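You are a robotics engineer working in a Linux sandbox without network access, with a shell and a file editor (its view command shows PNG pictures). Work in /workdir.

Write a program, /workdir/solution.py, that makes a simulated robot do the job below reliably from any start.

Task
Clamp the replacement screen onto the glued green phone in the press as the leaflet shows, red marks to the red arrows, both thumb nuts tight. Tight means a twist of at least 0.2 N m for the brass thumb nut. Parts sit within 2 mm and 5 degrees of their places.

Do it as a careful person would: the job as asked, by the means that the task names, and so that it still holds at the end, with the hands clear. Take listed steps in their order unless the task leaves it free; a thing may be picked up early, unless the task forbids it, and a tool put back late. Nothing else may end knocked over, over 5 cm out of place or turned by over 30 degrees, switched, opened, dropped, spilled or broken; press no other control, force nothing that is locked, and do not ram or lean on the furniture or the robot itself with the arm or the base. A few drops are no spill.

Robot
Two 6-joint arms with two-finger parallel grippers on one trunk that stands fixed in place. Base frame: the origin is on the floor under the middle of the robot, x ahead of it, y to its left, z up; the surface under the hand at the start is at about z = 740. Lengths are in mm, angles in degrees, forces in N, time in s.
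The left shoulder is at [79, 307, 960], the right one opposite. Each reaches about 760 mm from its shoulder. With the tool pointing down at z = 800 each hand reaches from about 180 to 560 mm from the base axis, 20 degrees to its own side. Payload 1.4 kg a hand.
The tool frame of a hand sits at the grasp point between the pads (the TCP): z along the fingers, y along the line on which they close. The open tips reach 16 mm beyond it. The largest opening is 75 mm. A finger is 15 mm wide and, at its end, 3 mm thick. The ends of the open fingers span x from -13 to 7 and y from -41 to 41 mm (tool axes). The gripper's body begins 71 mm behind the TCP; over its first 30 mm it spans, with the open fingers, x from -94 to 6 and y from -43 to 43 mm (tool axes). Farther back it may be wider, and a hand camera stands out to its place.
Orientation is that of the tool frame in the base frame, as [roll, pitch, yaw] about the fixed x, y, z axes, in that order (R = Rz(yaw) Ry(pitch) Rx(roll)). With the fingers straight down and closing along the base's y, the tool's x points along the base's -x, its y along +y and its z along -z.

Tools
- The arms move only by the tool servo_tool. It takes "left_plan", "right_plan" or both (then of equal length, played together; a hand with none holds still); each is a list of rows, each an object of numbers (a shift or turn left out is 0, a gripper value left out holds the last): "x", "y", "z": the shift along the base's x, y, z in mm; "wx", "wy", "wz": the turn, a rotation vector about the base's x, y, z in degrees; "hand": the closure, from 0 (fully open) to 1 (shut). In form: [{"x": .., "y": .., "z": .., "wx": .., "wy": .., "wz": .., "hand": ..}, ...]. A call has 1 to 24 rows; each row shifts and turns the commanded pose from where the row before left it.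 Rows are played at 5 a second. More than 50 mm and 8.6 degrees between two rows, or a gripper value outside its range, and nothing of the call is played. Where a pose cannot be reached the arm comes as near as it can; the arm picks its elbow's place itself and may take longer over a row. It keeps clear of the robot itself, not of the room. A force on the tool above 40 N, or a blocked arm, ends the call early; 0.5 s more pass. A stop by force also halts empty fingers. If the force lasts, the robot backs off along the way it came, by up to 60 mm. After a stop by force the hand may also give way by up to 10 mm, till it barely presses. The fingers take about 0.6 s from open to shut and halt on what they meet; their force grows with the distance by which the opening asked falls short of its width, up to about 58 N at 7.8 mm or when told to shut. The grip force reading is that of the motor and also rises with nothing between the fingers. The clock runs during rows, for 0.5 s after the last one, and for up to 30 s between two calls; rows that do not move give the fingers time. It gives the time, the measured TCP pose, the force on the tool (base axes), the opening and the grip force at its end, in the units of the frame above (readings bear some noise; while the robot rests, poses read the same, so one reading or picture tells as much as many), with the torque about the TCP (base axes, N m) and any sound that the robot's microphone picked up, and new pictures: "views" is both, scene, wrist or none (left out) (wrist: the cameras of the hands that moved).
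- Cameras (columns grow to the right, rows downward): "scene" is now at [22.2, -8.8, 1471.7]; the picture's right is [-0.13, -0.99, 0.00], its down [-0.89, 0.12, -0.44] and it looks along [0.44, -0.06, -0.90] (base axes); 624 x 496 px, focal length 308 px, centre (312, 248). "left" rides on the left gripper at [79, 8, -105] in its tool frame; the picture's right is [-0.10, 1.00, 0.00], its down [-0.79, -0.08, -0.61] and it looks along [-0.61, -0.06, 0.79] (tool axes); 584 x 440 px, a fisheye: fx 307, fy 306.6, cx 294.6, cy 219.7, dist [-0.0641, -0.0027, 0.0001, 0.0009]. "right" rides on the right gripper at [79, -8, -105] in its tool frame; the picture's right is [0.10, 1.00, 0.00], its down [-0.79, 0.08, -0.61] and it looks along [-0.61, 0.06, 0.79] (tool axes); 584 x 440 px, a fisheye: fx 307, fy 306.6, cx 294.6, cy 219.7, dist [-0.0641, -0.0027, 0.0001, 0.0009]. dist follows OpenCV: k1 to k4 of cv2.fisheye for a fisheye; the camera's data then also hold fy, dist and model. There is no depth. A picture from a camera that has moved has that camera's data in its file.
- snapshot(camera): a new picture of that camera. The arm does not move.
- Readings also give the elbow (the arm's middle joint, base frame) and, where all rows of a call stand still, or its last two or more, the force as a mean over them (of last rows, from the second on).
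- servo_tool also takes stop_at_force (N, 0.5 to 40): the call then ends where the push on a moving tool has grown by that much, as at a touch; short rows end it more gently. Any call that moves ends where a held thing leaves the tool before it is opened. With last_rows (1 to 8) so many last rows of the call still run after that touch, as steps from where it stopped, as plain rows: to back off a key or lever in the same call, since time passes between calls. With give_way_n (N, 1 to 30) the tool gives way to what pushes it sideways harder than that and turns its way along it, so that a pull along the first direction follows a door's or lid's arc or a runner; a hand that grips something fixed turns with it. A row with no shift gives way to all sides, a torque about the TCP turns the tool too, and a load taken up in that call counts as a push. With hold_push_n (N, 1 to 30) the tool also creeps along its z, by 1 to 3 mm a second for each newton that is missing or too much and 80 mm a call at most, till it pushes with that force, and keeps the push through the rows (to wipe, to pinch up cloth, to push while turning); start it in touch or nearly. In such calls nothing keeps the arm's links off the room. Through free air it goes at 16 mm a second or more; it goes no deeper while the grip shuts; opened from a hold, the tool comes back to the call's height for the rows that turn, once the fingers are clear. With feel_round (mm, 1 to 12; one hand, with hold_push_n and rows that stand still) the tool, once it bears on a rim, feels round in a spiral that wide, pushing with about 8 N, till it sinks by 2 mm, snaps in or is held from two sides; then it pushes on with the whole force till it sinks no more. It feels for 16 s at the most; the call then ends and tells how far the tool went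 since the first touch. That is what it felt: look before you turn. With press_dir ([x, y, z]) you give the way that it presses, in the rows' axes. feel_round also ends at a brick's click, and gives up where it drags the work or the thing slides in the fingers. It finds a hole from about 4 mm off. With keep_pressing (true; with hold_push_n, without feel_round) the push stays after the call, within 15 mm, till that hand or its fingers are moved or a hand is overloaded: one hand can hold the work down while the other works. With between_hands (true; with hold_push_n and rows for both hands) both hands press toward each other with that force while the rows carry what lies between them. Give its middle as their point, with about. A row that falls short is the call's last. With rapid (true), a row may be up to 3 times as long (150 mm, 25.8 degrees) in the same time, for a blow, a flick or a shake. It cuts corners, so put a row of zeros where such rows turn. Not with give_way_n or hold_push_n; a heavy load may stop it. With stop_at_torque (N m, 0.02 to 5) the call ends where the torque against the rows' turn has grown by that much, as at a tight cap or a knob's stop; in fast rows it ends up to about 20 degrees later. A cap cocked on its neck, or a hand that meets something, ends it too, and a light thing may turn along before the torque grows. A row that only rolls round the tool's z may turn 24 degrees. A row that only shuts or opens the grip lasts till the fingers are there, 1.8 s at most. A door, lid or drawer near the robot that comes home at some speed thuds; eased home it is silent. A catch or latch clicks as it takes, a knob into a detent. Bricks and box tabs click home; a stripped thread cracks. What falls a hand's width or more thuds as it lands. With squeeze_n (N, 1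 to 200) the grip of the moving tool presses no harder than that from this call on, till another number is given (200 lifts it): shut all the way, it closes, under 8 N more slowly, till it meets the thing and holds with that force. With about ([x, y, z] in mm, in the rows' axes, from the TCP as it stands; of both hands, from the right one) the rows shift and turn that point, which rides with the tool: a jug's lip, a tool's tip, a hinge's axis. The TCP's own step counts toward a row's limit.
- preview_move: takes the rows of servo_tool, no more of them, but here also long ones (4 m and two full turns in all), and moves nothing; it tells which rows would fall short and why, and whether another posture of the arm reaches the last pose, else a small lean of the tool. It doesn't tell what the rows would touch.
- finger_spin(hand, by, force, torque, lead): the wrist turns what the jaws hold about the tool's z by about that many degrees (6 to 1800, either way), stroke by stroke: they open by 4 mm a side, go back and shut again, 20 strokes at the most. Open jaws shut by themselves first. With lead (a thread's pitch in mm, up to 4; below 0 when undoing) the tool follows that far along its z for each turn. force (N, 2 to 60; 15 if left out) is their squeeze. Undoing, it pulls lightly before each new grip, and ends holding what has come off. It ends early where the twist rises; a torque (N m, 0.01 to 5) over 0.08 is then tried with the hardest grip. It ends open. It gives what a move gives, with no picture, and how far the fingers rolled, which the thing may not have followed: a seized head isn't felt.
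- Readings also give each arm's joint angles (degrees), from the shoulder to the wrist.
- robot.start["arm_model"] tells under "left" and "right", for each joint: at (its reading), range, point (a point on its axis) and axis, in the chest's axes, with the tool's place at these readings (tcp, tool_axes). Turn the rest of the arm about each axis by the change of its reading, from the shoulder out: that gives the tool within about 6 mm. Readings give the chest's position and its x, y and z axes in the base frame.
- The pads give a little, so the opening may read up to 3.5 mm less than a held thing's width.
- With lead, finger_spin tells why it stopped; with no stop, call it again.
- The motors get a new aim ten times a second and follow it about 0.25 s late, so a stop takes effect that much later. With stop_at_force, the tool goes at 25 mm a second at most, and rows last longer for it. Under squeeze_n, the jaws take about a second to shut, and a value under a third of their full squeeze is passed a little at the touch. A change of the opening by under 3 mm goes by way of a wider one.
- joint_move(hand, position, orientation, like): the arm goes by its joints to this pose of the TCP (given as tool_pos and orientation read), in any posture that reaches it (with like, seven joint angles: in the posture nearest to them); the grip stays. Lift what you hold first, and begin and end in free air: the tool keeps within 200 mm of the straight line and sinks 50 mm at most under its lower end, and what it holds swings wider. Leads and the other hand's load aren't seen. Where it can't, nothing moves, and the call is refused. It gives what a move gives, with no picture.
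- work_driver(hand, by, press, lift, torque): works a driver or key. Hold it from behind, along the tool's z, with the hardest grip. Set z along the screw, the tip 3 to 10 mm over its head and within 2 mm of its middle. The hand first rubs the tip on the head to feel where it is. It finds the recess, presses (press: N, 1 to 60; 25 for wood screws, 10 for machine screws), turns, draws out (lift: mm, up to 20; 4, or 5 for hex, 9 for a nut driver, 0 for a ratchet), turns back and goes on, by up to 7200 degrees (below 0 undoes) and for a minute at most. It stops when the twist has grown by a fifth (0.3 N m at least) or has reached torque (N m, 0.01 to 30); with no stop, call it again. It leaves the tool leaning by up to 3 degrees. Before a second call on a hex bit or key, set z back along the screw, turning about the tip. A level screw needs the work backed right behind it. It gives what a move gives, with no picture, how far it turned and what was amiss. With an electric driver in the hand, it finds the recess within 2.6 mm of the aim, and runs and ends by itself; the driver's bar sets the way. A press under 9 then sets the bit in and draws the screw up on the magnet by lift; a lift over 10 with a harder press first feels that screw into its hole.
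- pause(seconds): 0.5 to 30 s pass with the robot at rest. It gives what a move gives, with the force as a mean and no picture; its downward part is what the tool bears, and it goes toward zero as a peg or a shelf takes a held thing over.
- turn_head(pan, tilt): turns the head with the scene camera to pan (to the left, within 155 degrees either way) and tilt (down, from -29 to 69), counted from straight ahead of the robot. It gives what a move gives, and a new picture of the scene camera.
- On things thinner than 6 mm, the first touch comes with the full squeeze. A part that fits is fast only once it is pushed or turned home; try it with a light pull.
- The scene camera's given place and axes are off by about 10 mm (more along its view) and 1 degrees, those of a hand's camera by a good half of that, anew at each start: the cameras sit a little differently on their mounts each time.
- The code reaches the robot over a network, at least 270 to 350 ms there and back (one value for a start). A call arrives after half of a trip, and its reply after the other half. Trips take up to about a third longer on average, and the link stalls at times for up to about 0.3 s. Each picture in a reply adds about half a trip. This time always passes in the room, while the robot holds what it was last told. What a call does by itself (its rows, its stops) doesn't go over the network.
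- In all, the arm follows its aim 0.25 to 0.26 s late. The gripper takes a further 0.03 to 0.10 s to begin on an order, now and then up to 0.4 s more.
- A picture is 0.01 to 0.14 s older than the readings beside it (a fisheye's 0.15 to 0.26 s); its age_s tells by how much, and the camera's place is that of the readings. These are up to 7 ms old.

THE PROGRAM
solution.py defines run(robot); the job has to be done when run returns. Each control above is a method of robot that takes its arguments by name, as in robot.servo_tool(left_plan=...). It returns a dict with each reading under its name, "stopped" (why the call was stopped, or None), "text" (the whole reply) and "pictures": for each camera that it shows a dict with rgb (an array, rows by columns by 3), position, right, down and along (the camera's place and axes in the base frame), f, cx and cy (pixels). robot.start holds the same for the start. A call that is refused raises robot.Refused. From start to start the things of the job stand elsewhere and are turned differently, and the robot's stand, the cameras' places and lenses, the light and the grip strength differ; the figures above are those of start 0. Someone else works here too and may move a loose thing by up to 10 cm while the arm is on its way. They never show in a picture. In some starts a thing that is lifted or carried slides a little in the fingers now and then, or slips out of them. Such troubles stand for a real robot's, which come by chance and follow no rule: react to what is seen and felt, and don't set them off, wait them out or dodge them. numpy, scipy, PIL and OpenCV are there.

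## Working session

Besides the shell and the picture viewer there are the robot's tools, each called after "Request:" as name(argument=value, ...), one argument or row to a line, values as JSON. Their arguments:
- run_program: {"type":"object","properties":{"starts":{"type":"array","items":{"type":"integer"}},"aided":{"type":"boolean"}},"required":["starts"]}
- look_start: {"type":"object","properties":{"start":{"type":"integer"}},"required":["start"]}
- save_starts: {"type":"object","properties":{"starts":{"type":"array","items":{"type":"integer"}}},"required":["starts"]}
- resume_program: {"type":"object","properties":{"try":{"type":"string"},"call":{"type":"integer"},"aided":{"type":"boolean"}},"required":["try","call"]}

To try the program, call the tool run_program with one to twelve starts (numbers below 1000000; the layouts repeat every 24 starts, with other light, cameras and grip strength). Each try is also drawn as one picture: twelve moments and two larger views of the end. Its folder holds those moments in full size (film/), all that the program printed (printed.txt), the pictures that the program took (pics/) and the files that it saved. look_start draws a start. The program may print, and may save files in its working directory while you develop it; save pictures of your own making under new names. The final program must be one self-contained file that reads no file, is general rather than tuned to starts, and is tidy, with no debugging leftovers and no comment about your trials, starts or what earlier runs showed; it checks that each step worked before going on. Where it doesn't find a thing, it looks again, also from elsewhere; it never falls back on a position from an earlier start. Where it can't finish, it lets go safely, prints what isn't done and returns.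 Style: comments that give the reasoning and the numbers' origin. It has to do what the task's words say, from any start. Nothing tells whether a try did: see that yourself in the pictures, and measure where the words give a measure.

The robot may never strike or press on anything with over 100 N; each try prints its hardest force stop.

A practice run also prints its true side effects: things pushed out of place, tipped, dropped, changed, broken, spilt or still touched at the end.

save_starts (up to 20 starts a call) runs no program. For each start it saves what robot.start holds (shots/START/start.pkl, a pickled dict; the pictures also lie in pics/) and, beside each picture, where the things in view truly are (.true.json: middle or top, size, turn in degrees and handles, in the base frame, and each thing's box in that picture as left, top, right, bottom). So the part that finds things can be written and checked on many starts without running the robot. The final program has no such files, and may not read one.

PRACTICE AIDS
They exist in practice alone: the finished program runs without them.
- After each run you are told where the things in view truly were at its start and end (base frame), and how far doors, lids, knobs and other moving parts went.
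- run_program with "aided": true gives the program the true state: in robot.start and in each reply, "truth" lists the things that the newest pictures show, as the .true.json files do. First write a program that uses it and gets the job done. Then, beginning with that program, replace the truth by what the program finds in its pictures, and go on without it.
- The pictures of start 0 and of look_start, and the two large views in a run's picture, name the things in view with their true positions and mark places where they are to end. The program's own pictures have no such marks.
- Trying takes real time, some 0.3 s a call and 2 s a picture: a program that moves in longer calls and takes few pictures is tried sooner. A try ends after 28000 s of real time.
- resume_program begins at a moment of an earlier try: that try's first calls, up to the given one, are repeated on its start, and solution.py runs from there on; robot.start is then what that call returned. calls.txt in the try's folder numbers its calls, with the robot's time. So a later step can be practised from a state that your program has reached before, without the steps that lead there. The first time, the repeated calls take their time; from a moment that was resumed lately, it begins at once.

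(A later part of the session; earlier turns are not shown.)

```bash
cd /workdir; ls runs/004_start0 runs/004_start0/*/; cut -c1-260 runs/004_start0/calls.txt | head -14; python3 -c "
import pickle
L=pickle.load(open('runs/004_start0/log.pkl','rb'))
for i in (2,3,4,5):
    print([l for l in L[i][0]['text'].split('\n') if not l.startswith('left') and not l.startswith('chest')])
print(L[2][0].keys())
print(L[6][1]['truth'])
"
```

```text
runs/004_start0:
calls.txt
film
film.png
log.pkl
pics
printed.txt
solution.py

runs/004_start0/film/:
00_0s.png
01_6s.png
02_6s.png
03_12s.png
04_12s.png
05_18s.png
06_18s.png
07_24s.png
08_24s.png
09_29s.png
10_29s.png
11_32s.png

runs/004_start0/pics/:
000_left.json
000_left.png
000_right.json
000_right.png
000_scene.json
000_scene.png
002_right.json
002_right.png
004_right.json
004_right.png
007_right.json
007_right.png
009_right.json
009_right.png
011_right.json
011_right.png
014_right.json
014_right.png
016_right.json
016_right.png
019_right.json
019_right.png
021_right.json
021_right.png
025_left.json
025_left.png
028_left.json
028_left.png
030_left.json
030_left.png
1 2.5 s servo_tool
2 2.9 s snapshot
3 4.7 s servo_tool
4 5.0 s snapshot
5 6.2 s servo_tool
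6 6.6 s snapshot
7 7.8 s servo_tool
8 8.1 s snapshot
9 9.3 s servo_tool
10 9.6 s snapshot
11 11.6 s servo_tool
12 12.0 s snapshot
13 14.6 s servo_tool
14 14.9 s snapshot
['clock: 6.2', 'right_tool_pos: [558.6, -72.4, 904.4]', 'right_orientation: [179.8, 22.0, -173.1]', 'right_force: [-1.7, -1.5, 0.0]', 'right_torque: [0.03, 0.0, 0.02]', 'right_gripper_width: 75.0', 'right_grip_force: 0.1', 'right_joint angles: [25.2, 65.0, 0.0, 22.0, 72.0, 96.6, 17.1]', 'right_elbow: [294.6, -190.6, 1072.5]', "right hand out of reach, approached as far as the arm can: row 1 (row 1: the arm can't take that pose from this posture; short by 24.0 mm and 1.0 degrees)", "right joints allow a turn about the tool's z of: [100.0, 0.0]", 'head pan, tilt: [-7.4, 63.8]']
['clock: 7.8', 'right_tool_pos: [550.3, -71.6, 899.6]', 'right_orientation: [-179.9, 19.8, -174.2]', 'right_force: [0.0, -0.6, 1.1]', 'right_torque: [-0.01, 0.02, 0.0]', 'right_gripper_width: 75.0', 'right_grip_force: 0.1', 'right_joint angles: [25.5, 68.3, 0.0, 16.1, 76.9, 96.6, 18.6]', 'right_elbow: [297.3, -187.6, 1058.6]', "right hand out of reach, approached as far as the arm can: row 1 (row 1: the arm can't take that pose from this posture; short by 16.0 mm and 4.0 degrees)", "right joints allow a turn about the tool's z of: [10.0, 0.0]", 'head pan, tilt: [-7.4, 63.8]']
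['clock: 9.3', 'right_tool_pos: [545.9, -67.5, 896.1]', 'right_orientation: [180.0, 19.0, -174.6]', 'right_force: [0.7, 0.6, 0.4]', 'right_torque: [-0.03, 0.01, 0.03]', 'right_gripper_width: 75.0', 'right_grip_force: 0.0', 'right_joint angles: [26.0, 68.0, 0.0, 17.4, 76.7, 96.6, 19.6]', 'right_elbow: [296.7, -183.6, 1062.8]', "right hand out of reach, approached as far as the arm can: row 1 (row 1: the arm can't take that pose from this posture; short by 18.0 mm and 4.0 degrees)", "right joints allow a turn about the tool's z of: [100.0, -10.0]", 'head pan, tilt: [-7.4, 63.8]']
['clock: 11.6', 'right_tool_pos: [502.1, -46.5, 862.1]', 'right_orientation: [-176.7, 9.1, -148.0]', 'right_force: [1.3, 0.3, -0.5]', 'right_torque: [-0.02, 0.06, -0.03]', 'right_gripper_width: 75.0', 'right_grip_force: 0.1', 'right_joint angles: [30.9, 71.2, 0.0, 18.5, 81.1, 93.1, -1.0]', 'right_elbow: [289.9, -162.6, 1045.9]', 'right hand out of reach, approached as far as the arm can: row 5 (row 5: joint 4 at its end (1 is at the shoulder); short by 5.0 mm and 3.0 degrees)', "right joints allow a turn about the tool's z of: [10.0, -10.0]", 'head pan, tilt: [-7.4, 63.8]']
dict_keys(['stopped', 'text', 'clock', 'left_tool_pos', 'left_orientation', 'left_force', 'left_torque', 'left_gripper_width', 'left_grip_force', 'left_joint angles', 'left_elbow', 'right_tool_pos', 'right_orientation', 'right_force', 'right_torque', 'right_gripper_width', 'right_grip_force', 'right_joint angles', 'right_elbow', 'right hand out of reach, approached as far as the arm can', "right joints allow a turn about the tool's z of", 'chest position', 'chest axes', 'head pan, tilt', 'truth', 'pictures'])
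[{'name': 'glued green phone', 'centre': [439.0, 298.0, 757.0], 'size': [124.0, 59.0, 7.0], 'yaw': -120.0, 'tilt': 0, 'foot_top_z': [753.0, 760.0]}, {'name': 'replacement screen', 'centre': [522.0, 250.0, 754.0], 'size': [120.0, 55.0, 2.0], 'yaw': -120.0, 'tilt': 0, 'foot_top_z': [753.0, 755.0]}, {'name': 'yellow rubber pad', 'centre': [415.0, -297.0, 756.0], 'size': [118.0, 54.0, 6.0], 'yaw': -68.0, 'tilt': 0, 'foot_top_z': [753.0, 759.0]}, {'name': 'blue pressure plate', 'centre': [496.0, -263.0, 757.0], 'size': [175.0, 54.0, 8.0], 'yaw': -68.0, 'tilt': 0, 'foot_top_z': [753.0, 761.0]}, {'name': 'brass thumb nut', 'centre': [411.0, -393.0, 753.0], 'size': [27.0, 27.0, 15.0], 'yaw': 101.0, 'tilt': 0, 'foot_top_z': [746.0, 761.0]}, {'name': 'brass thumb nut', 'centre': [356.0, -116.0, 747.0], 'size': [27.0, 27.0, 15.0], 'yaw': -20.0, 'tilt': 0, 'foot_top_z': [740.0, 755.0]}, {'name': 'screen press base', 'centre': [465.0, -20.0, 765.0], 'size': [190.0, 92.0, 50.0], 'yaw': -90.0, 'tilt': 0, 'foot_top_z': [740.0, 790.0]}, {'name': 'black press board', 'centre': [418.0, -295.0, 747.0], 'size': [220.0, 260.0, 14.0], 'yaw': -68.0, 'tilt': 0, 'foot_top_z': [740.0, 754.0]}, {'name': 'grey screen board', 'centre': [479.0, 275.0, 746.0], 'size': [190.0, 220.0, 13.0], 'yaw': -120.0, 'tilt': 0, 'foot_top_z': [740.0, 753.0]}, {'name': 'press leaflet', 'centre': [773.0, -45.0, 873.0], 'size': [420.0, 193.0, 265.0], 'yaw': -82.0, 'tilt': 0, 'foot_top_z': [740.0, 1005.0]}]
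```

View /workdir/runs/004_start0/film.png

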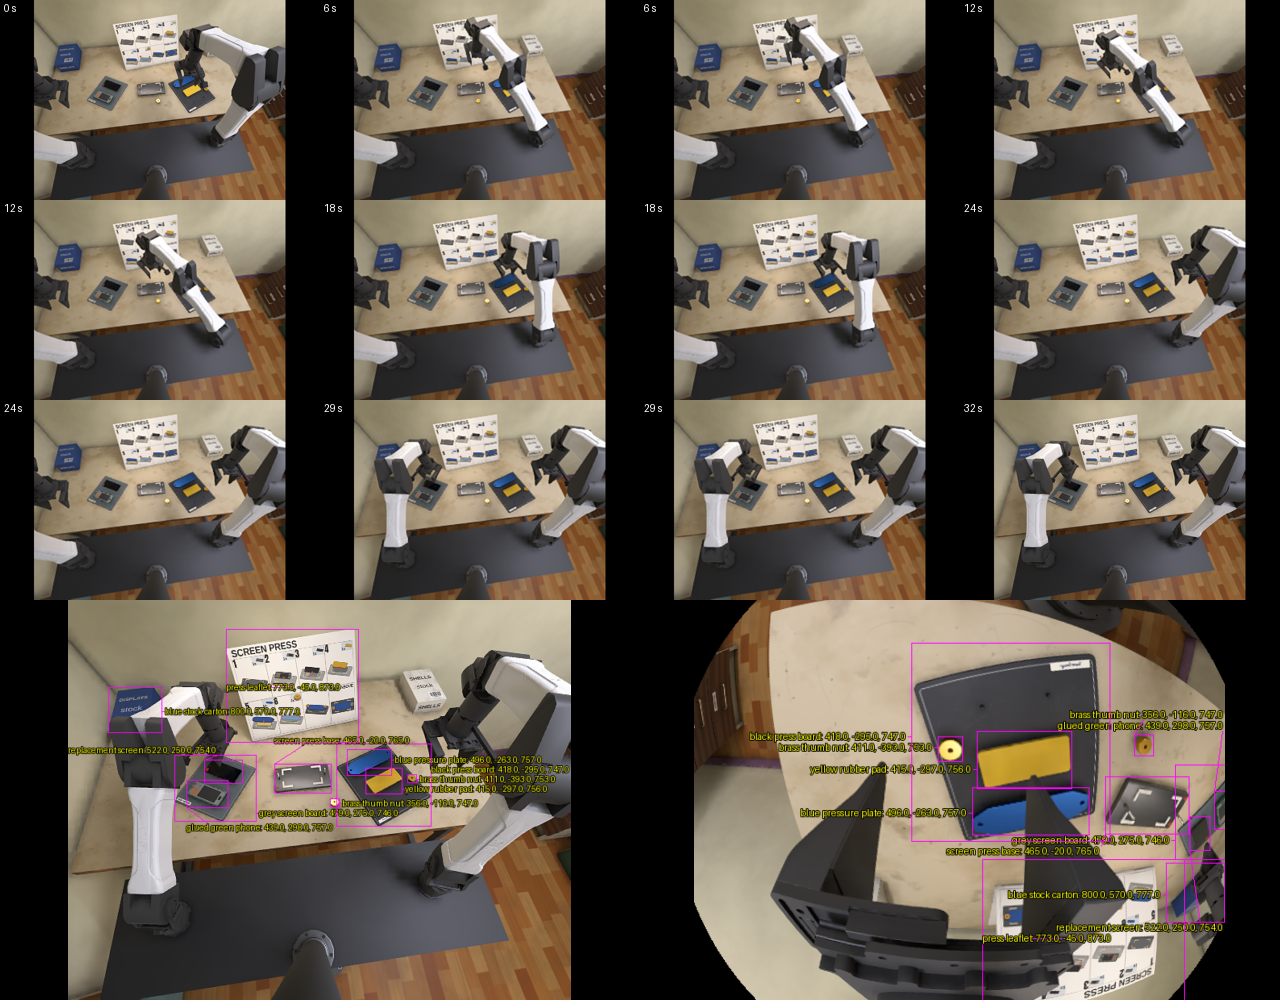

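```bash
cd /workdir; cat > dev/show.py <<'E'
import sys,cv2,numpy as np
# usage: show.py out scale cols rot files...
out,sc,cols,rot=sys.argv[1],float(sys.argv[2]),int(sys.argv[3]),int(sys.argv[4])
ims=[]
for f in sys.argv[5:]:
    crop=None
    if ':' in f: f,c=f.split(':'); crop=list(map(int,c.split(',')))
    im=cv2.imread(f)
    if crop: im=im[crop[1]:crop[3],crop[0]:crop[2]]
    if rot: im=im[::-1,::-1]
    im=cv2.resize(im,None,fx=sc,fy=sc,interpolation=cv2.INTER_CUBIC if sc>1 else cv2.INTER_AREA)
    cv2.putText(im,f.split('/')[-1][:-4],(3,14),0,0.5,(0,255,0),1)
    ims.append(im)
H=max(i.shape[0] for i in ims);W=max(i.shape[1] for i in ims)
ims=[cv2.copyMakeBorder(i,0,H-i.shape[0],0,W-i.shape[1],0) for i in ims]
while len(ims)%cols: ims.append(ims[0]*0)
cv2.imwrite('/workdir/view/'+out+'.png',np.vstack([np.hstack(ims[i:i+cols]) for i in range(0,len(ims),cols)]))
E
cd runs/004_start0/pics; python3 /workdir/dev/show.py a 1.6 2 1 002_right.png 004_right.png 014_right.png 016_right.png;  python3 /workdir/dev/show.py b 1.6 2 1 019_right.png 021_right.png 025_left.png 028_left.png; python3 /workdir/dev/show.py c 6 1 0 /workdir/shots/3/pics/000_scene.png:165,80,340,205
```

```text
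(no output)
```

View /workdir/view/a.png

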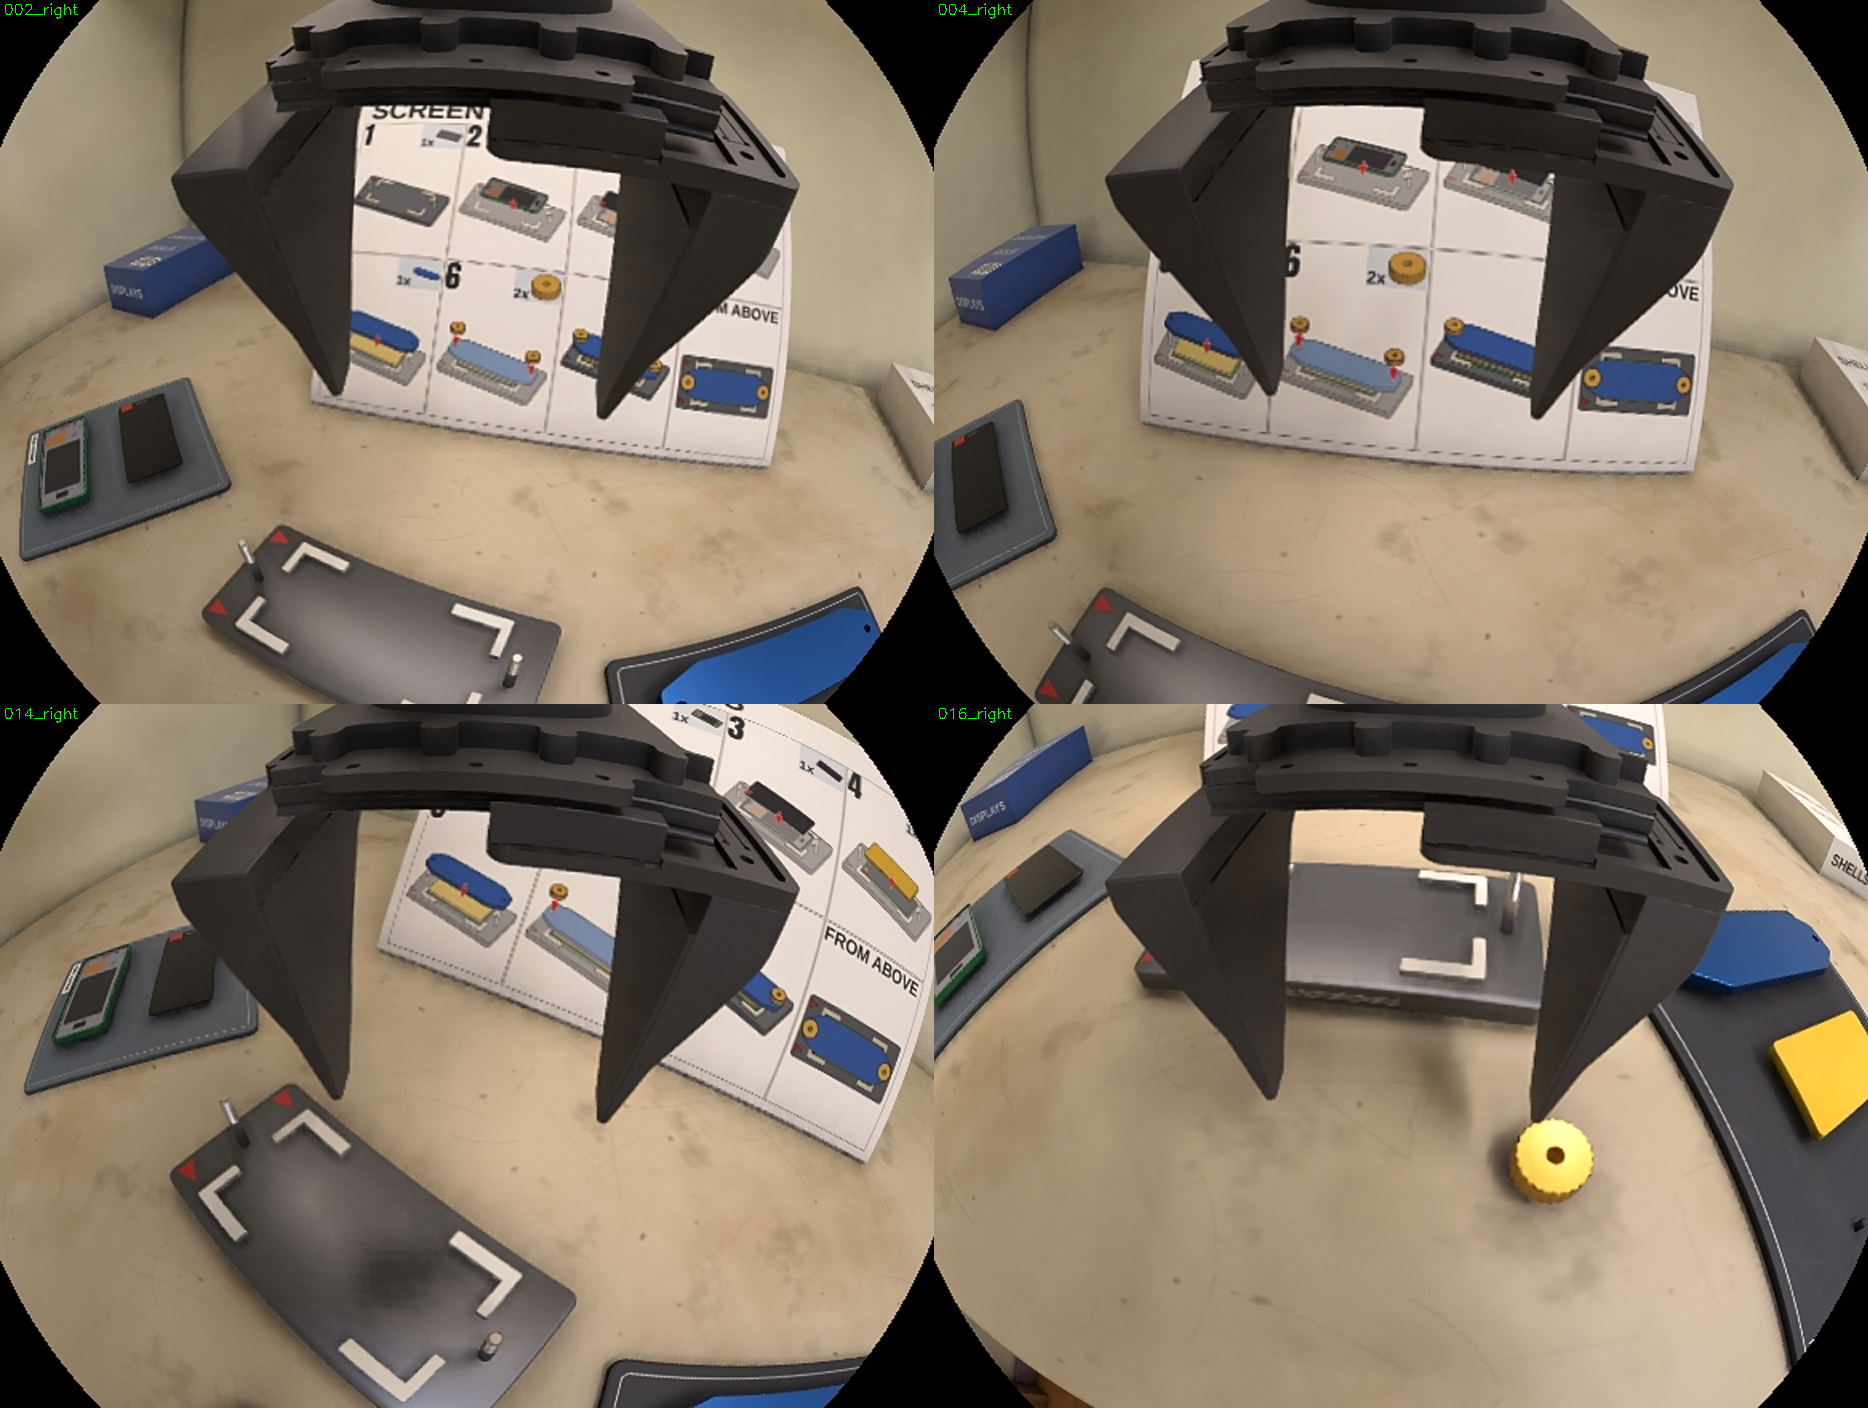

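View /workdir/view/b.png

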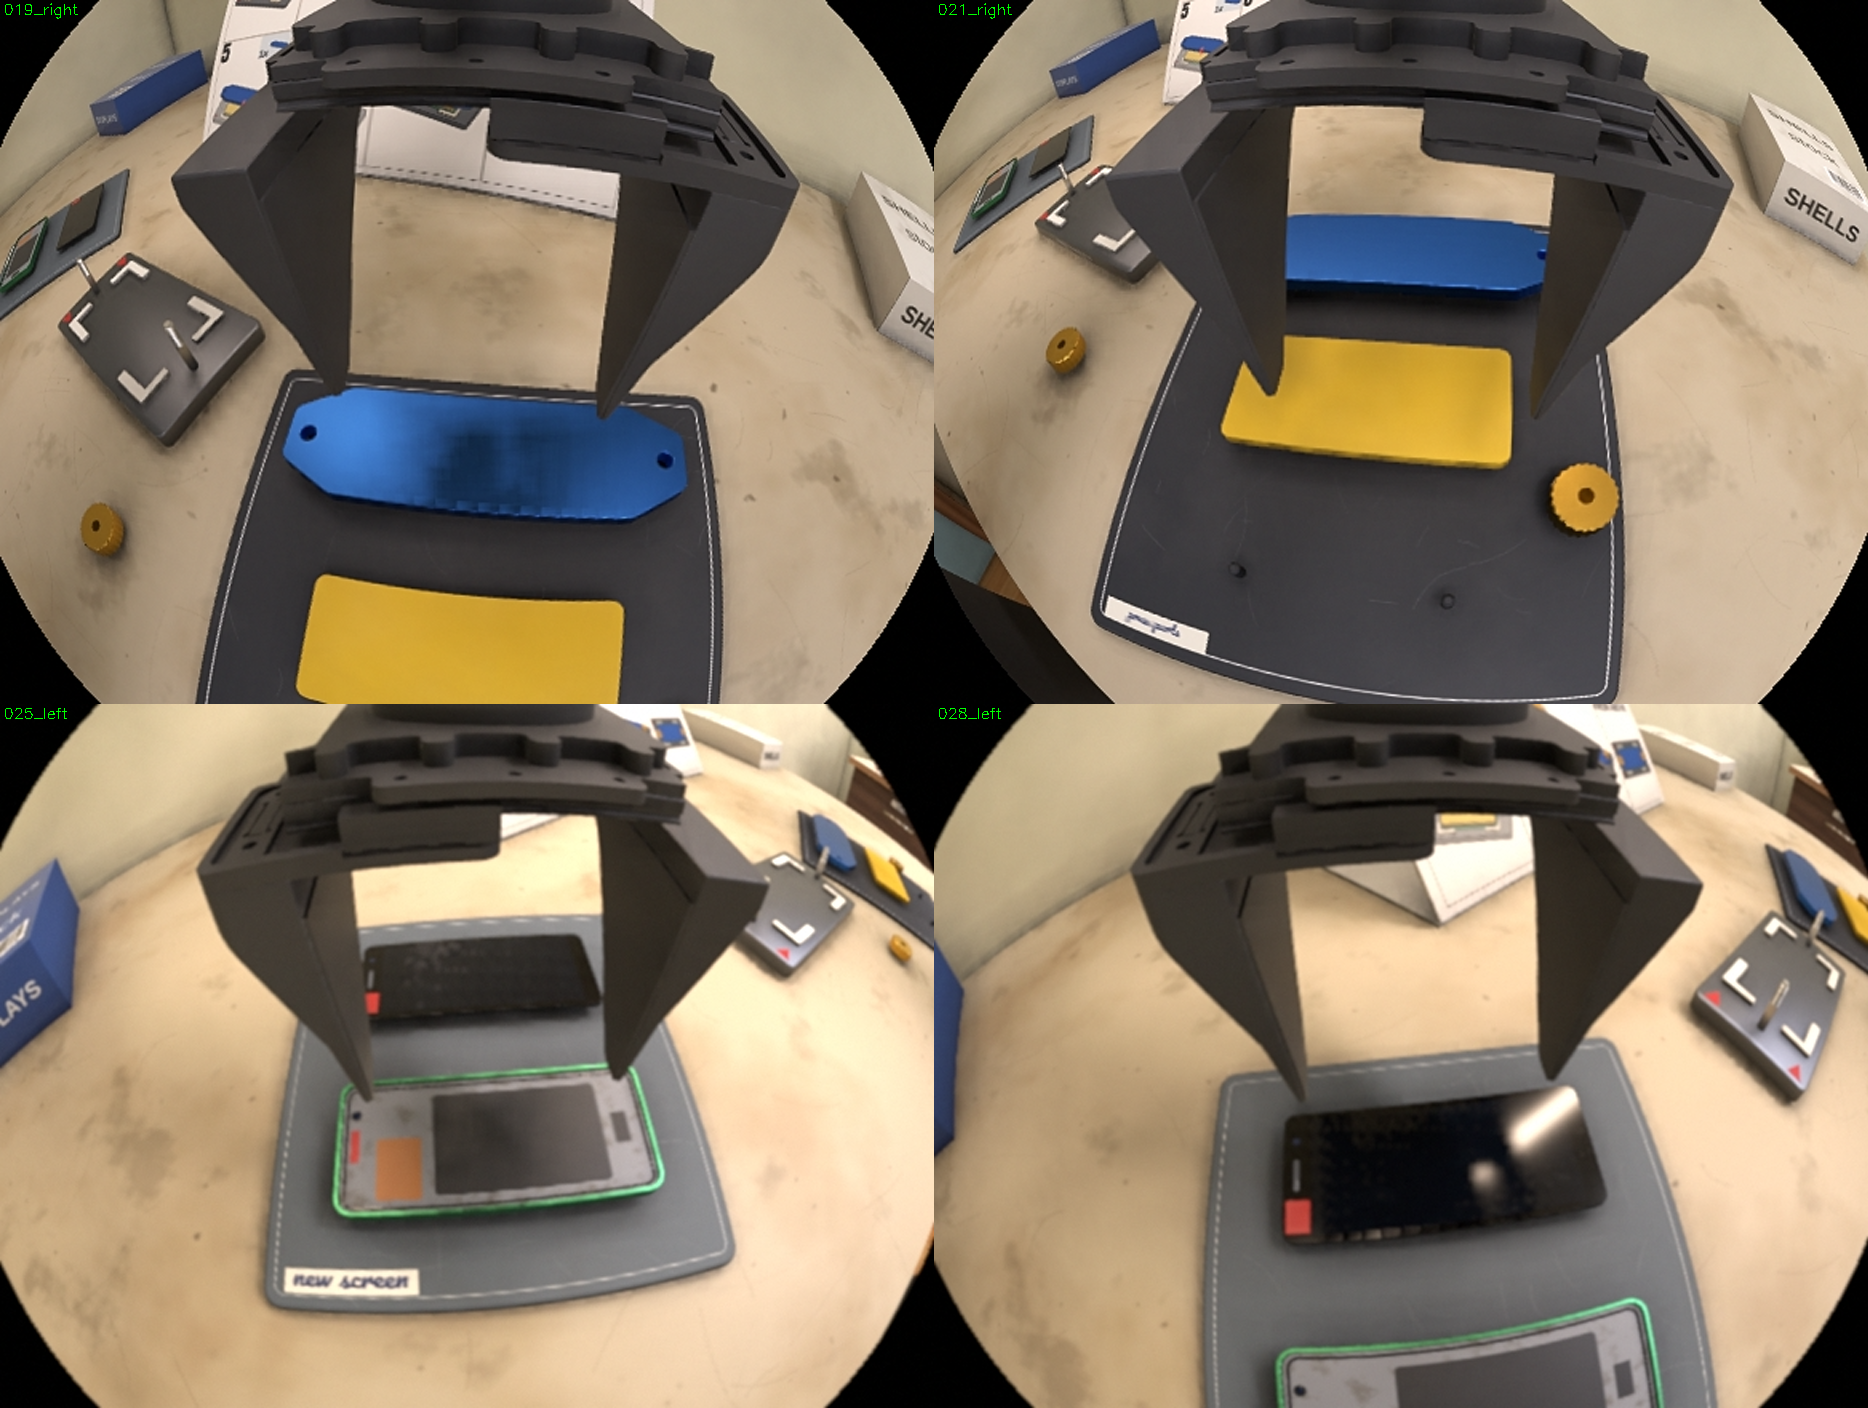

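View /workdir/view/c.png

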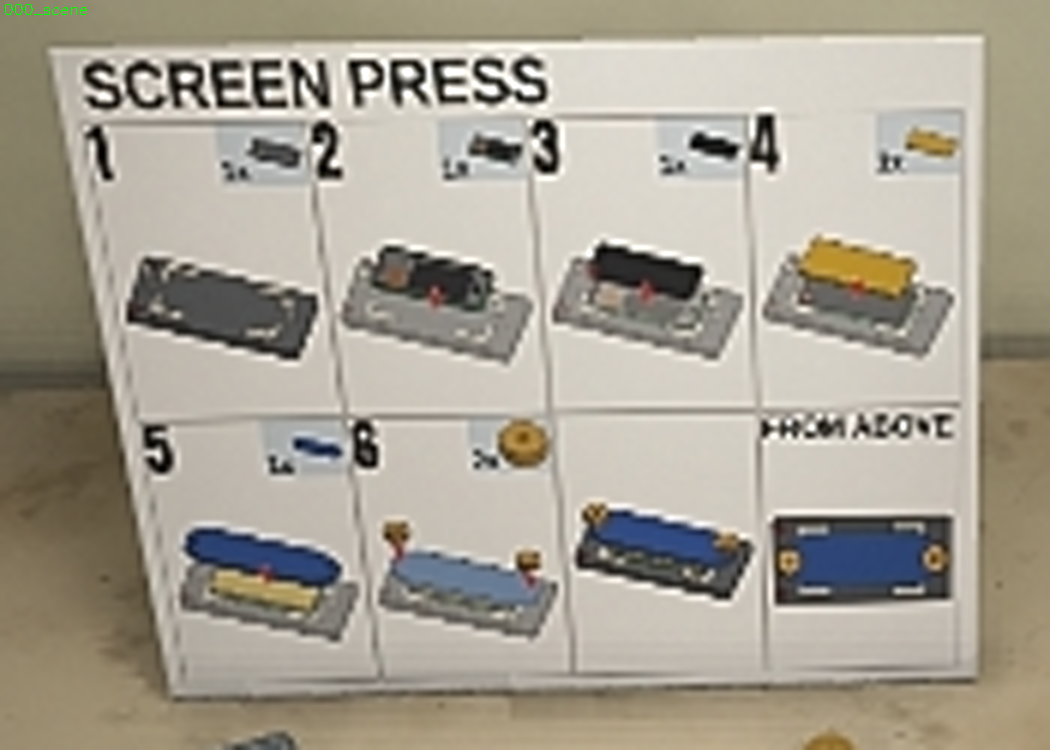

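```bash
cd /workdir; cat > dev/k1.py <<'E'
import pickle,numpy as np
from scipy.spatial.transform import Rotation as Ro
np.set_printoptions(precision=2,suppress=True,linewidth=170)
def fk(m,q,pts=False):
    R=np.eye(3);t=np.zeros(3);P=[];A=[]
    for i in (0,1,3,4,5,6):
        a=np.array(m['axis'][i]);a/=np.linalg.norm(a);p=np.array(m['point'][i])
        P.append(R@p+t);A.append(R@a)
        Ri=Ro.from_rotvec(a*np.radians(q[i]-m['at'][i])).as_matrix()
        t=t+R@(p-Ri@p);R=R@Ri
    if pts: return np.array(P),np.array(A),R@m['tcp']+t,R@np.array(m['tool_axes']).T
    return R@m['tcp']+t,R@np.array(m['tool_axes']).T
for s in (0,1):
    d=pickle.load(open(f'shots/{s}/start.pkl','rb'))
    for h in ('left','right'):
        P,A,t,R=fk(d['arm_model'][h],[0,0,0,90,90,90,0],1)
        print(s,h,P.tolist() and P.ravel(),A.ravel(),t,R.ravel(),sep='\n')
d=pickle.load(open(f'shots/0/start.pkl','rb'))
L=pickle.load(open('runs/004_start0/log.pkl','rb'))
for r,s in L:
    h=list(s['pictures'])[0]
    p,R=fk(d['arm_model'][h],r[h+'_joint angles'])
    Rm=Ro.from_euler('xyz',r[h+'_orientation'],degrees=True).as_matrix()
    c=s['pictures'][h]
    print(h,p+r['chest position']-r[h+'_tool_pos'],Ro.from_matrix(R@Rm.T).as_rotvec(degrees=True),Rm.T@(c['position']-r[h+'_tool_pos']),np.round(Rm.T@c['along'],4).tolist(),np.round(Rm.T@c['right'],4).tolist())
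for s in range(24):
    d=pickle.load(open(f'shots/{s}/start.pkl','rb'))
    print(s,[(c['f'],c.get('fy'),c['cx'],c['cy']) for c in d['pictures'].values()],d['pictures']['left']['dist'].tolist(),d['chest position'],d['head pan, tilt'],d['left_tool_pos'],d['right_tool_pos'])
E
python3 dev/k1.py
```

```text
0
left
[ 60.   300.   -40.9   79.98 299.98   0.    80.06 299.97 264.02 325.03 299.94 323.95 364.49 299.99 249.93 325.01 299.99 214.64]
[ 0.  0. -1.  0.  1.  0.  0.  1.  0.  0.  1. -0.  1. -0.  0. -0. -0.  1.]
[281.01 300.03  83.64]
[-1.  0.  0.  0.  1.  0.  0. -0. -1.]
0
right
[  60.   -300.    -40.9    80.   -299.92   -0.     79.99 -299.95  263.97  324.96 -300.    324.01  364.49 -300.02  250.01  324.93 -300.    214.7 ]
[ 0.  0.  1.  0.  1.  0.  0.  1. -0.  0.  1.  0. -1. -0. -0.  0.  0. -1.]
[ 281.02 -299.95   83.66]
[-1.  0.  0.  0.  1.  0. -0. -0. -1.]
1
left
[ 60.   300.   -40.9   80.   300.01   0.    79.99 299.95 263.97 324.99 299.95 324.02 364.47 299.97 250.05 324.96 300.05 214.7 ]
[ 0.  0. -1. -0.  1.  0. -0.  1. -0. -0.  1. -0.  1. -0. -0.  0. -0.  1.]
[280.97 300.07  83.67]
[-1.  0. -0.  0.  1.  0.  0.  0. -1.]
1
right
[  60.   -300.    -40.9    80.04 -299.95    0.     79.99 -299.97  263.98  324.99 -299.99  324.05  364.52 -299.99  250.02  324.99 -300.08  214.73]
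[ 0.  0.  1.  0.  1.  0.  0.  1. -0.  0.  1. -0. -1.  0. -0.  0.  0. -1.]
[ 281.09 -300.07   83.74]
[-1.  0.  0. -0.  1.  0. -0.  0. -1.]
right [ 0.02 -0.33 -0.34] [-0.04 -0.01 -0.02] [  79.11   -8.48 -104.63] [-0.6099, 0.0588, 0.7903] [0.0978, 0.9952, 0.0014]
right [-0.19  0.45  0.05] [ 0.02 -0.04 -0.02] [  78.76   -8.36 -106.37] [-0.6117, 0.0579, 0.789] [0.0962, 0.9954, 0.0017]
right [-0.28 -0.11  0.15] [-0.02  0.03 -0.07] [  79.17   -8.47 -104.6 ] [-0.609, 0.0583, 0.791] [0.0968, 0.9953, 0.0012]
right [ 0.21 -0.25  0.17] [0.04 0.01 0.03] [  78.9    -8.63 -105.02] [-0.6091, 0.0599, 0.7908] [0.098, 0.9952, 0.0001]
right [ 0.3  -0.4   0.28] [ 0.01 -0.04 -0.04] [  78.97   -8.91 -104.61] [-0.6086, 0.0591, 0.7913] [0.0977, 0.9952, 0.0009]
right [ 0.11 -0.26  0.29] [ 0.06 -0.02 -0.09] [  79.7    -9.46 -104.56] [-0.6072, 0.0653, 0.7919] [0.1018, 0.9948, -0.0039]
right [ 0.21 -0.27  0.21] [ 0.03 -0.05 -0.01] [  78.97   -8.51 -104.76] [-0.61, 0.0589, 0.7902] [0.0967, 0.9953, 0.0004]
right [ 0.02 -0.33 -0.21] [-0.    0.02 -0.1 ] [  79.17   -8.77 -104.66] [-0.609, 0.0582, 0.791] [0.0965, 0.9953, 0.0012]
right [0.32 0.43 0.24] [ 0.01 -0.03  0.  ] [  79.05   -8.62 -104.74] [-0.6091, 0.0583, 0.791] [0.097, 0.9953, 0.0013]
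left [-0.14 -0.56  0.11] [-0.02 -0.07 -0.01] [  80.18    7.74 -104.84] [-0.6105, -0.0596, 0.7898] [-0.0978, 0.9952, -0.0005]
left [ 0.17 -0.2   0.09] [ 0.01 -0.09 -0.01] [  80.06    7.85 -104.85] [-0.6101, -0.06, 0.79] [-0.0976, 0.9952, 0.0002]
left [ 0.02 -0.05  0.05] [-0.02 -0.07  0.09] [  80.37    7.94 -104.75] [-0.6099, -0.0598, 0.7902] [-0.0973, 0.9953, 0.0003]
0 [(308.0, None, 312.0, 248.0), (307.0, 306.6, 294.6, 219.7), (307.0, 306.6, 294.6, 219.7)] [-0.0641, -0.0027, 0.0001, 0.0009] [0.0, -0.1, 960.0] [-7.4, 63.8] [292.8, 411.6, 957.6] [336.3, -206.1, 960.1]
1 [(236.0, None, 312.0, 248.0), (307.0, 306.6, 294.6, 219.7), (307.0, 306.6, 294.6, 219.7)] [-0.0641, -0.0027, 0.0001, 0.0009] [-0.4, 0.2, 960.0] [4.6, 53.2] [318.9, 97.6, 960.9] [295.6, -554.9, 961.6]
2 [(316.0, None, 312.0, 248.0), (307.0, 306.6, 294.6, 219.7), (307.0, 306.6, 294.6, 219.7)] [-0.0641, -0.0027, 0.0001, 0.0009] [0.1, 0.2, 959.8] [-11.3, 58.4] [296.3, 406.5, 958.7] [328.4, -219.6, 959.6]
3 [(309.2, None, 312.0, 248.0), (307.0, 306.6, 294.6, 219.7), (307.0, 306.6, 294.6, 219.7)] [-0.0641, -0.0027, 0.0001, 0.0009] [-0.1, -0.0, 960.1] [-3.7, 57.1] [259.9, 468.8, 958.6] [265.2, -460.0, 1010.4]
4 [(236.4, None, 312.0, 248.0), (307.0, 306.6, 294.6, 219.7), (307.0, 306.6, 294.6, 219.7)] [-0.0641, -0.0027, 0.0001, 0.0009] [-0.0, 0.1, 960.0] [16.0, 68.8] [308.8, 133.1, 960.0] [259.1, -467.7, 983.1]
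5 [(308.7, None, 312.0, 248.0), (307.0, 306.6, 294.6, 219.7), (307.0, 306.6, 294.6, 219.7)] [-0.0641, -0.0027, 0.0001, 0.0009] [0.0, -0.2, 959.9] [3.4, 57.7] [323.7, 90.5, 959.8] [239.8, -486.5, 958.7]
6 [(310.9, None, 312.0, 248.0), (307.0, 306.6, 294.6, 219.7), (307.0, 306.6, 294.6, 219.7)] [-0.0641, -0.0027, 0.0001, 0.0009] [0.2, 0.0, 960.0] [11.4, 56.6] [289.2, 165.1, 995.9] [285.1, -430.1, 958.0]
7 [(269.5, None, 312.0, 248.0), (307.0, 306.6, 294.6, 219.7), (307.0, 306.6, 294.6, 219.7)] [-0.0641, -0.0027, 0.0001, 0.0009] [0.1, 0.1, 960.0] [-4.2, 66.8] [239.1, 488.6, 987.7] [284.7, -435.1, 958.6]
8 [(265.3, None, 312.0, 248.0), (307.0, 306.6, 294.6, 219.7), (307.0, 306.6, 294.6, 219.7)] [-0.0641, -0.0027, 0.0001, 0.0009] [0.3, 0.0, 959.9] [-17.3, 55.9] [293.1, 412.5, 958.4] [218.5, -510.5, 958.3]
9 [(256.8, None, 312.0, 248.0), (307.0, 306.6, 294.6, 219.7), (307.0, 306.6, 294.6, 219.7)] [-0.0641, -0.0027, 0.0001, 0.0009] [0.0, 0.0, 960.0] [-3.9, 60.7] [292.8, 416.3, 958.8] [225.2, -505.5, 984.0]
10 [(240.4, None, 312.0, 248.0), (307.0, 306.6, 294.6, 219.7), (307.0, 306.6, 294.6, 219.7)] [-0.0641, -0.0027, 0.0001, 0.0009] [0.1, -0.2, 959.9] [-16.8, 59.1] [272.9, -2.7, 961.6] [349.4, -343.5, 959.7]
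11 [(257.3, None, 312.0, 248.0), (307.0, 306.6, 294.6, 219.7), (307.0, 306.6, 294.6, 219.7)] [-0.0641, -0.0027, 0.0001, 0.0009] [0.0, 0.1, 960.0] [-1.9, 60.1] [271.6, 45.5, 960.4] [338.6, -208.6, 959.7]
12 [(292.4, None, 312.0, 248.0), (307.0, 306.6, 294.6, 219.7), (307.0, 306.6, 294.6, 219.7)] [-0.0641, -0.0027, 0.0001, 0.0009] [0.2, -0.0, 960.1] [-0.1, 59.3] [321.8, 96.3, 960.5] [258.8, -467.7, 999.6]
13 [(284.0, None, 312.0, 248.0), (307.0, 306.6, 294.6, 219.7), (307.0, 306.6, 294.6, 219.7)] [-0.0641, -0.0027, 0.0001, 0.0009] [-0.1, -0.1, 960.0] [8.2, 59.4] [295.5, 156.5, 1002.4] [273.4, -452.5, 984.5]
14 [(260.4, None, 312.0, 248.0), (307.0, 306.6, 294.6, 219.7), (307.0, 306.6, 294.6, 219.7)] [-0.0641, -0.0027, 0.0001, 0.0009] [0.0, 0.0, 960.1] [-4.9, 59.2] [322.1, 94.3, 960.6] [245.7, -478.1, 1002.3]
15 [(281.3, None, 312.0, 248.0), (307.0, 306.6, 294.6, 219.7), (307.0, 306.6, 294.6, 219.7)] [-0.0641, -0.0027, 0.0001, 0.0009] [0.1, 0.1, 960.1] [2.8, 68.8] [301.4, 387.4, 957.5] [299.2, -258.8, 987.8]
16 [(246.0, None, 312.0, 248.0), (307.0, 306.6, 294.6, 219.7), (307.0, 306.6, 294.6, 219.7)] [-0.0641, -0.0027, 0.0001, 0.0009] [-0.0, -0.0, 959.9] [-6.1, 50.6] [273.1, 451.6, 1006.1] [339.9, -204.7, 959.8]
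17 [(270.6, None, 312.0, 248.0), (307.0, 306.6, 294.6, 219.7), (307.0, 306.6, 294.6, 219.7)] [-0.0641, -0.0027, 0.0001, 0.0009] [0.0, 0.1, 960.1] [-10.5, 45.9] [297.1, 403.5, 956.3] [211.2, -515.0, 958.8]
18 [(234.2, None, 312.0, 248.0), (307.0, 306.6, 294.6, 219.7), (307.0, 306.6, 294.6, 219.7)] [-0.0641, -0.0027, 0.0001, 0.0009] [-0.1, 0.0, 959.9] [-7.7, 49.8] [324.3, 76.6, 960.6] [247.1, -486.9, 957.9]
19 [(232.6, None, 312.0, 248.0), (307.0, 306.6, 294.6, 219.7), (307.0, 306.6, 294.6, 219.7)] [-0.0641, -0.0027, 0.0001, 0.0009] [0.0, 0.0, 959.8] [-4.5, 60.5] [318.8, 98.8, 961.0] [250.5, -475.9, 958.8]
20 [(237.6, None, 312.0, 248.0), (307.0, 306.6, 294.6, 219.7), (307.0, 306.6, 294.6, 219.7)] [-0.0641, -0.0027, 0.0001, 0.0009] [-0.0, 0.0, 960.0] [-0.1, 58.9] [307.6, 136.2, 959.8] [264.1, -459.1, 1010.7]
21 [(233.8, None, 312.0, 248.0), (307.0, 306.6, 294.6, 219.7), (307.0, 306.6, 294.6, 219.7)] [-0.0641, -0.0027, 0.0001, 0.0009] [0.0, 0.0, 960.1] [-9.1, 64.6] [298.8, 395.2, 956.6] [205.9, -518.4, 959.0]
22 [(281.6, None, 312.0, 248.0), (307.0, 306.6, 294.6, 219.7), (307.0, 306.6, 294.6, 219.7)] [-0.0641, -0.0027, 0.0001, 0.0009] [-0.0, 0.0, 960.1] [-2.0, 54.8] [290.4, 416.9, 956.1] [307.8, -250.6, 1015.0]
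23 [(281.0, None, 312.0, 248.0), (307.0, 306.6, 294.6, 219.7), (307.0, 306.6, 294.6, 219.7)] [-0.0641, -0.0027, 0.0001, 0.0009] [-0.1, 0.0, 959.8] [-3.1, 53.4] [251.5, 103.9, 1024.5] [267.8, -457.4, 958.1]
```

```bash
cd /workdir; cat > dev/kin.py <<'E'
import numpy as np, json
from scipy.spatial.transform import Rotation as Ro
np.set_printoptions(precision=2,suppress=True,linewidth=170)
def rot(axis,deg):
    return Ro.from_euler(axis,deg,degrees=True).as_matrix()
DOWN=np.diag([-1.,1,-1])
FOOT={'left':np.array([60.,300,960]),'right':np.array([60.,-300,960])}
L1,L2,KINK=264.,np.hypot(245,60),np.degrees(np.arctan2(60,245))
# q = azimuth, shoulder, elbow, wrist pitch, wrist swing, roll (own signs)
def fk(h,q):
    R=rot('z',q[0]);p=FOOT[h]+R@[20,0,0]
    R=R@rot('y',q[1]);p=p+R@[0,0,264]
    R=R@rot('y',q[2]);p=p+R@[-60,0,245]
    R=R@rot('y',q[3]);p=p+R@[0,0,74]
    R=R@rot('x',q[4])@rot('z',q[5])
    return p+R@[44,0,166.3],R
def ik(h,p,R):
    w=p-R@[44,0,166.3]-FOOT[h]
    az=np.degrees(np.arctan2(w[1],w[0]))
    L=rot('z',-az)@R
    z=L[:,2]
    pitch=np.degrees(np.arctan2(z[0],z[2]))%360
    sw=np.degrees(np.arcsin(-z[1]))
    M=rot('x',-sw)@rot('y',-pitch)@L
    roll=np.degrees(np.arctan2(M[1,0],M[0,0]))
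    r=np.hypot(w[0],w[1])-20-74*np.sin(np.radians(pitch));zz=w[2]-74*np.cos(np.radians(pitch))
    D=np.hypot(r,zz)
    bend=np.arccos(np.clip((D*D-L1*L1-L2*L2)/(2*L1*L2),-1,1))
    sh=np.degrees(np.arctan2(r,zz)-np.arctan2(L2*np.sin(bend),L1+L2*np.cos(bend)))
    el=np.degrees(bend)+KINK
    return np.array([az,sh,el,pitch-sh-el,sw,roll]),L1+L2-D
def truth(s):
    T={}
    for c in ('scene','left','right'):
        for t in json.load(open(f'/workdir/shots/{s}/pics/000_{c}.true.json'))['things']:
            T[(t['name'],tuple(t['centre']))]=t
    o={'nut':[]}
    for t in T.values():
        k={'glued green phone':'phone','replacement screen':'screen','yellow rubber pad':'pad','blue pressure plate':'plate','screen press base':'press','brass thumb nut':'nut','black press board':'black','grey screen board':'grey'}.get(t['name'])
        if k=='nut':o[k].append(t)
        elif k:o[k]=t
    return o
E
cat > dev/k2.py <<'E'
from kin import *
import pickle,cv2
L=pickle.load(open('/workdir/runs/004_start0/log.pkl','rb'))
for r,s in L[5:11:2]:
    h=list(s['pictures'])[0]
    Rm=Ro.from_euler('xyz',r[h+'_orientation'],degrees=True).as_matrix()
    print(h,ik(h,np.array(r[h+'_tool_pos']),Rm),r[h+'_joint angles'])
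# rectified scene pictures
ims=[]
for s in range(24):
    c=pickle.load(open(f'/workdir/shots/{s}/start.pkl','rb'))['pictures']['scene']
    X,Y=np.meshgrid(np.arange(850,200,-3.),np.arange(650,-650,-3.),indexing='ij')
    P=np.stack([X,Y,X*0+753],-1)-c['position']
    z=P@c['along'];u=P@c['right']/z*c['f']+c['cx'];v=P@c['down']/z*c['f']+c['cy']
    im=cv2.remap(c['rgb'][:,:,::-1],u.astype('f4'),v.astype('f4'),cv2.INTER_LINEAR)
    for x in (465,515,565):
        for y in (-120,-70,-20,30,80): cv2.circle(im,(int((650-y)/3),int((850-x)/3)),1,(0,0,255) if y!=-20 else (0,255,0),-1)
    cv2.putText(im,str(s),(5,20),0,0.7,(0,0,255),2);ims.append(im)
cv2.imwrite('/workdir/view/a.png',np.vstack([np.hstack(ims[i:i+4]) for i in range(0,24,4)]))
E
cd dev; python3 k2.py
```

```text
right (array([30.94, 71.41, 18.14, 81.29,  3.13, -1.05]), np.float64(0.37745894891520493)) [30.9, 71.2, 0.0, 18.5, 81.1, 93.1, -1.0]
right (array([  5.95,  47.86,  69.02,  62.09,  -0.8 , -15.45]), np.float64(58.84258317853562)) [5.9, 47.9, 0.0, 69.0, 62.1, 89.2, -15.4]
left (array([-3.24, 41.01, 87.57, 52.09, -0.22, 25.96]), np.float64(103.38601346173596)) [3.3, 40.9, 0.0, 87.7, 52.0, 90.2, -25.9]
```

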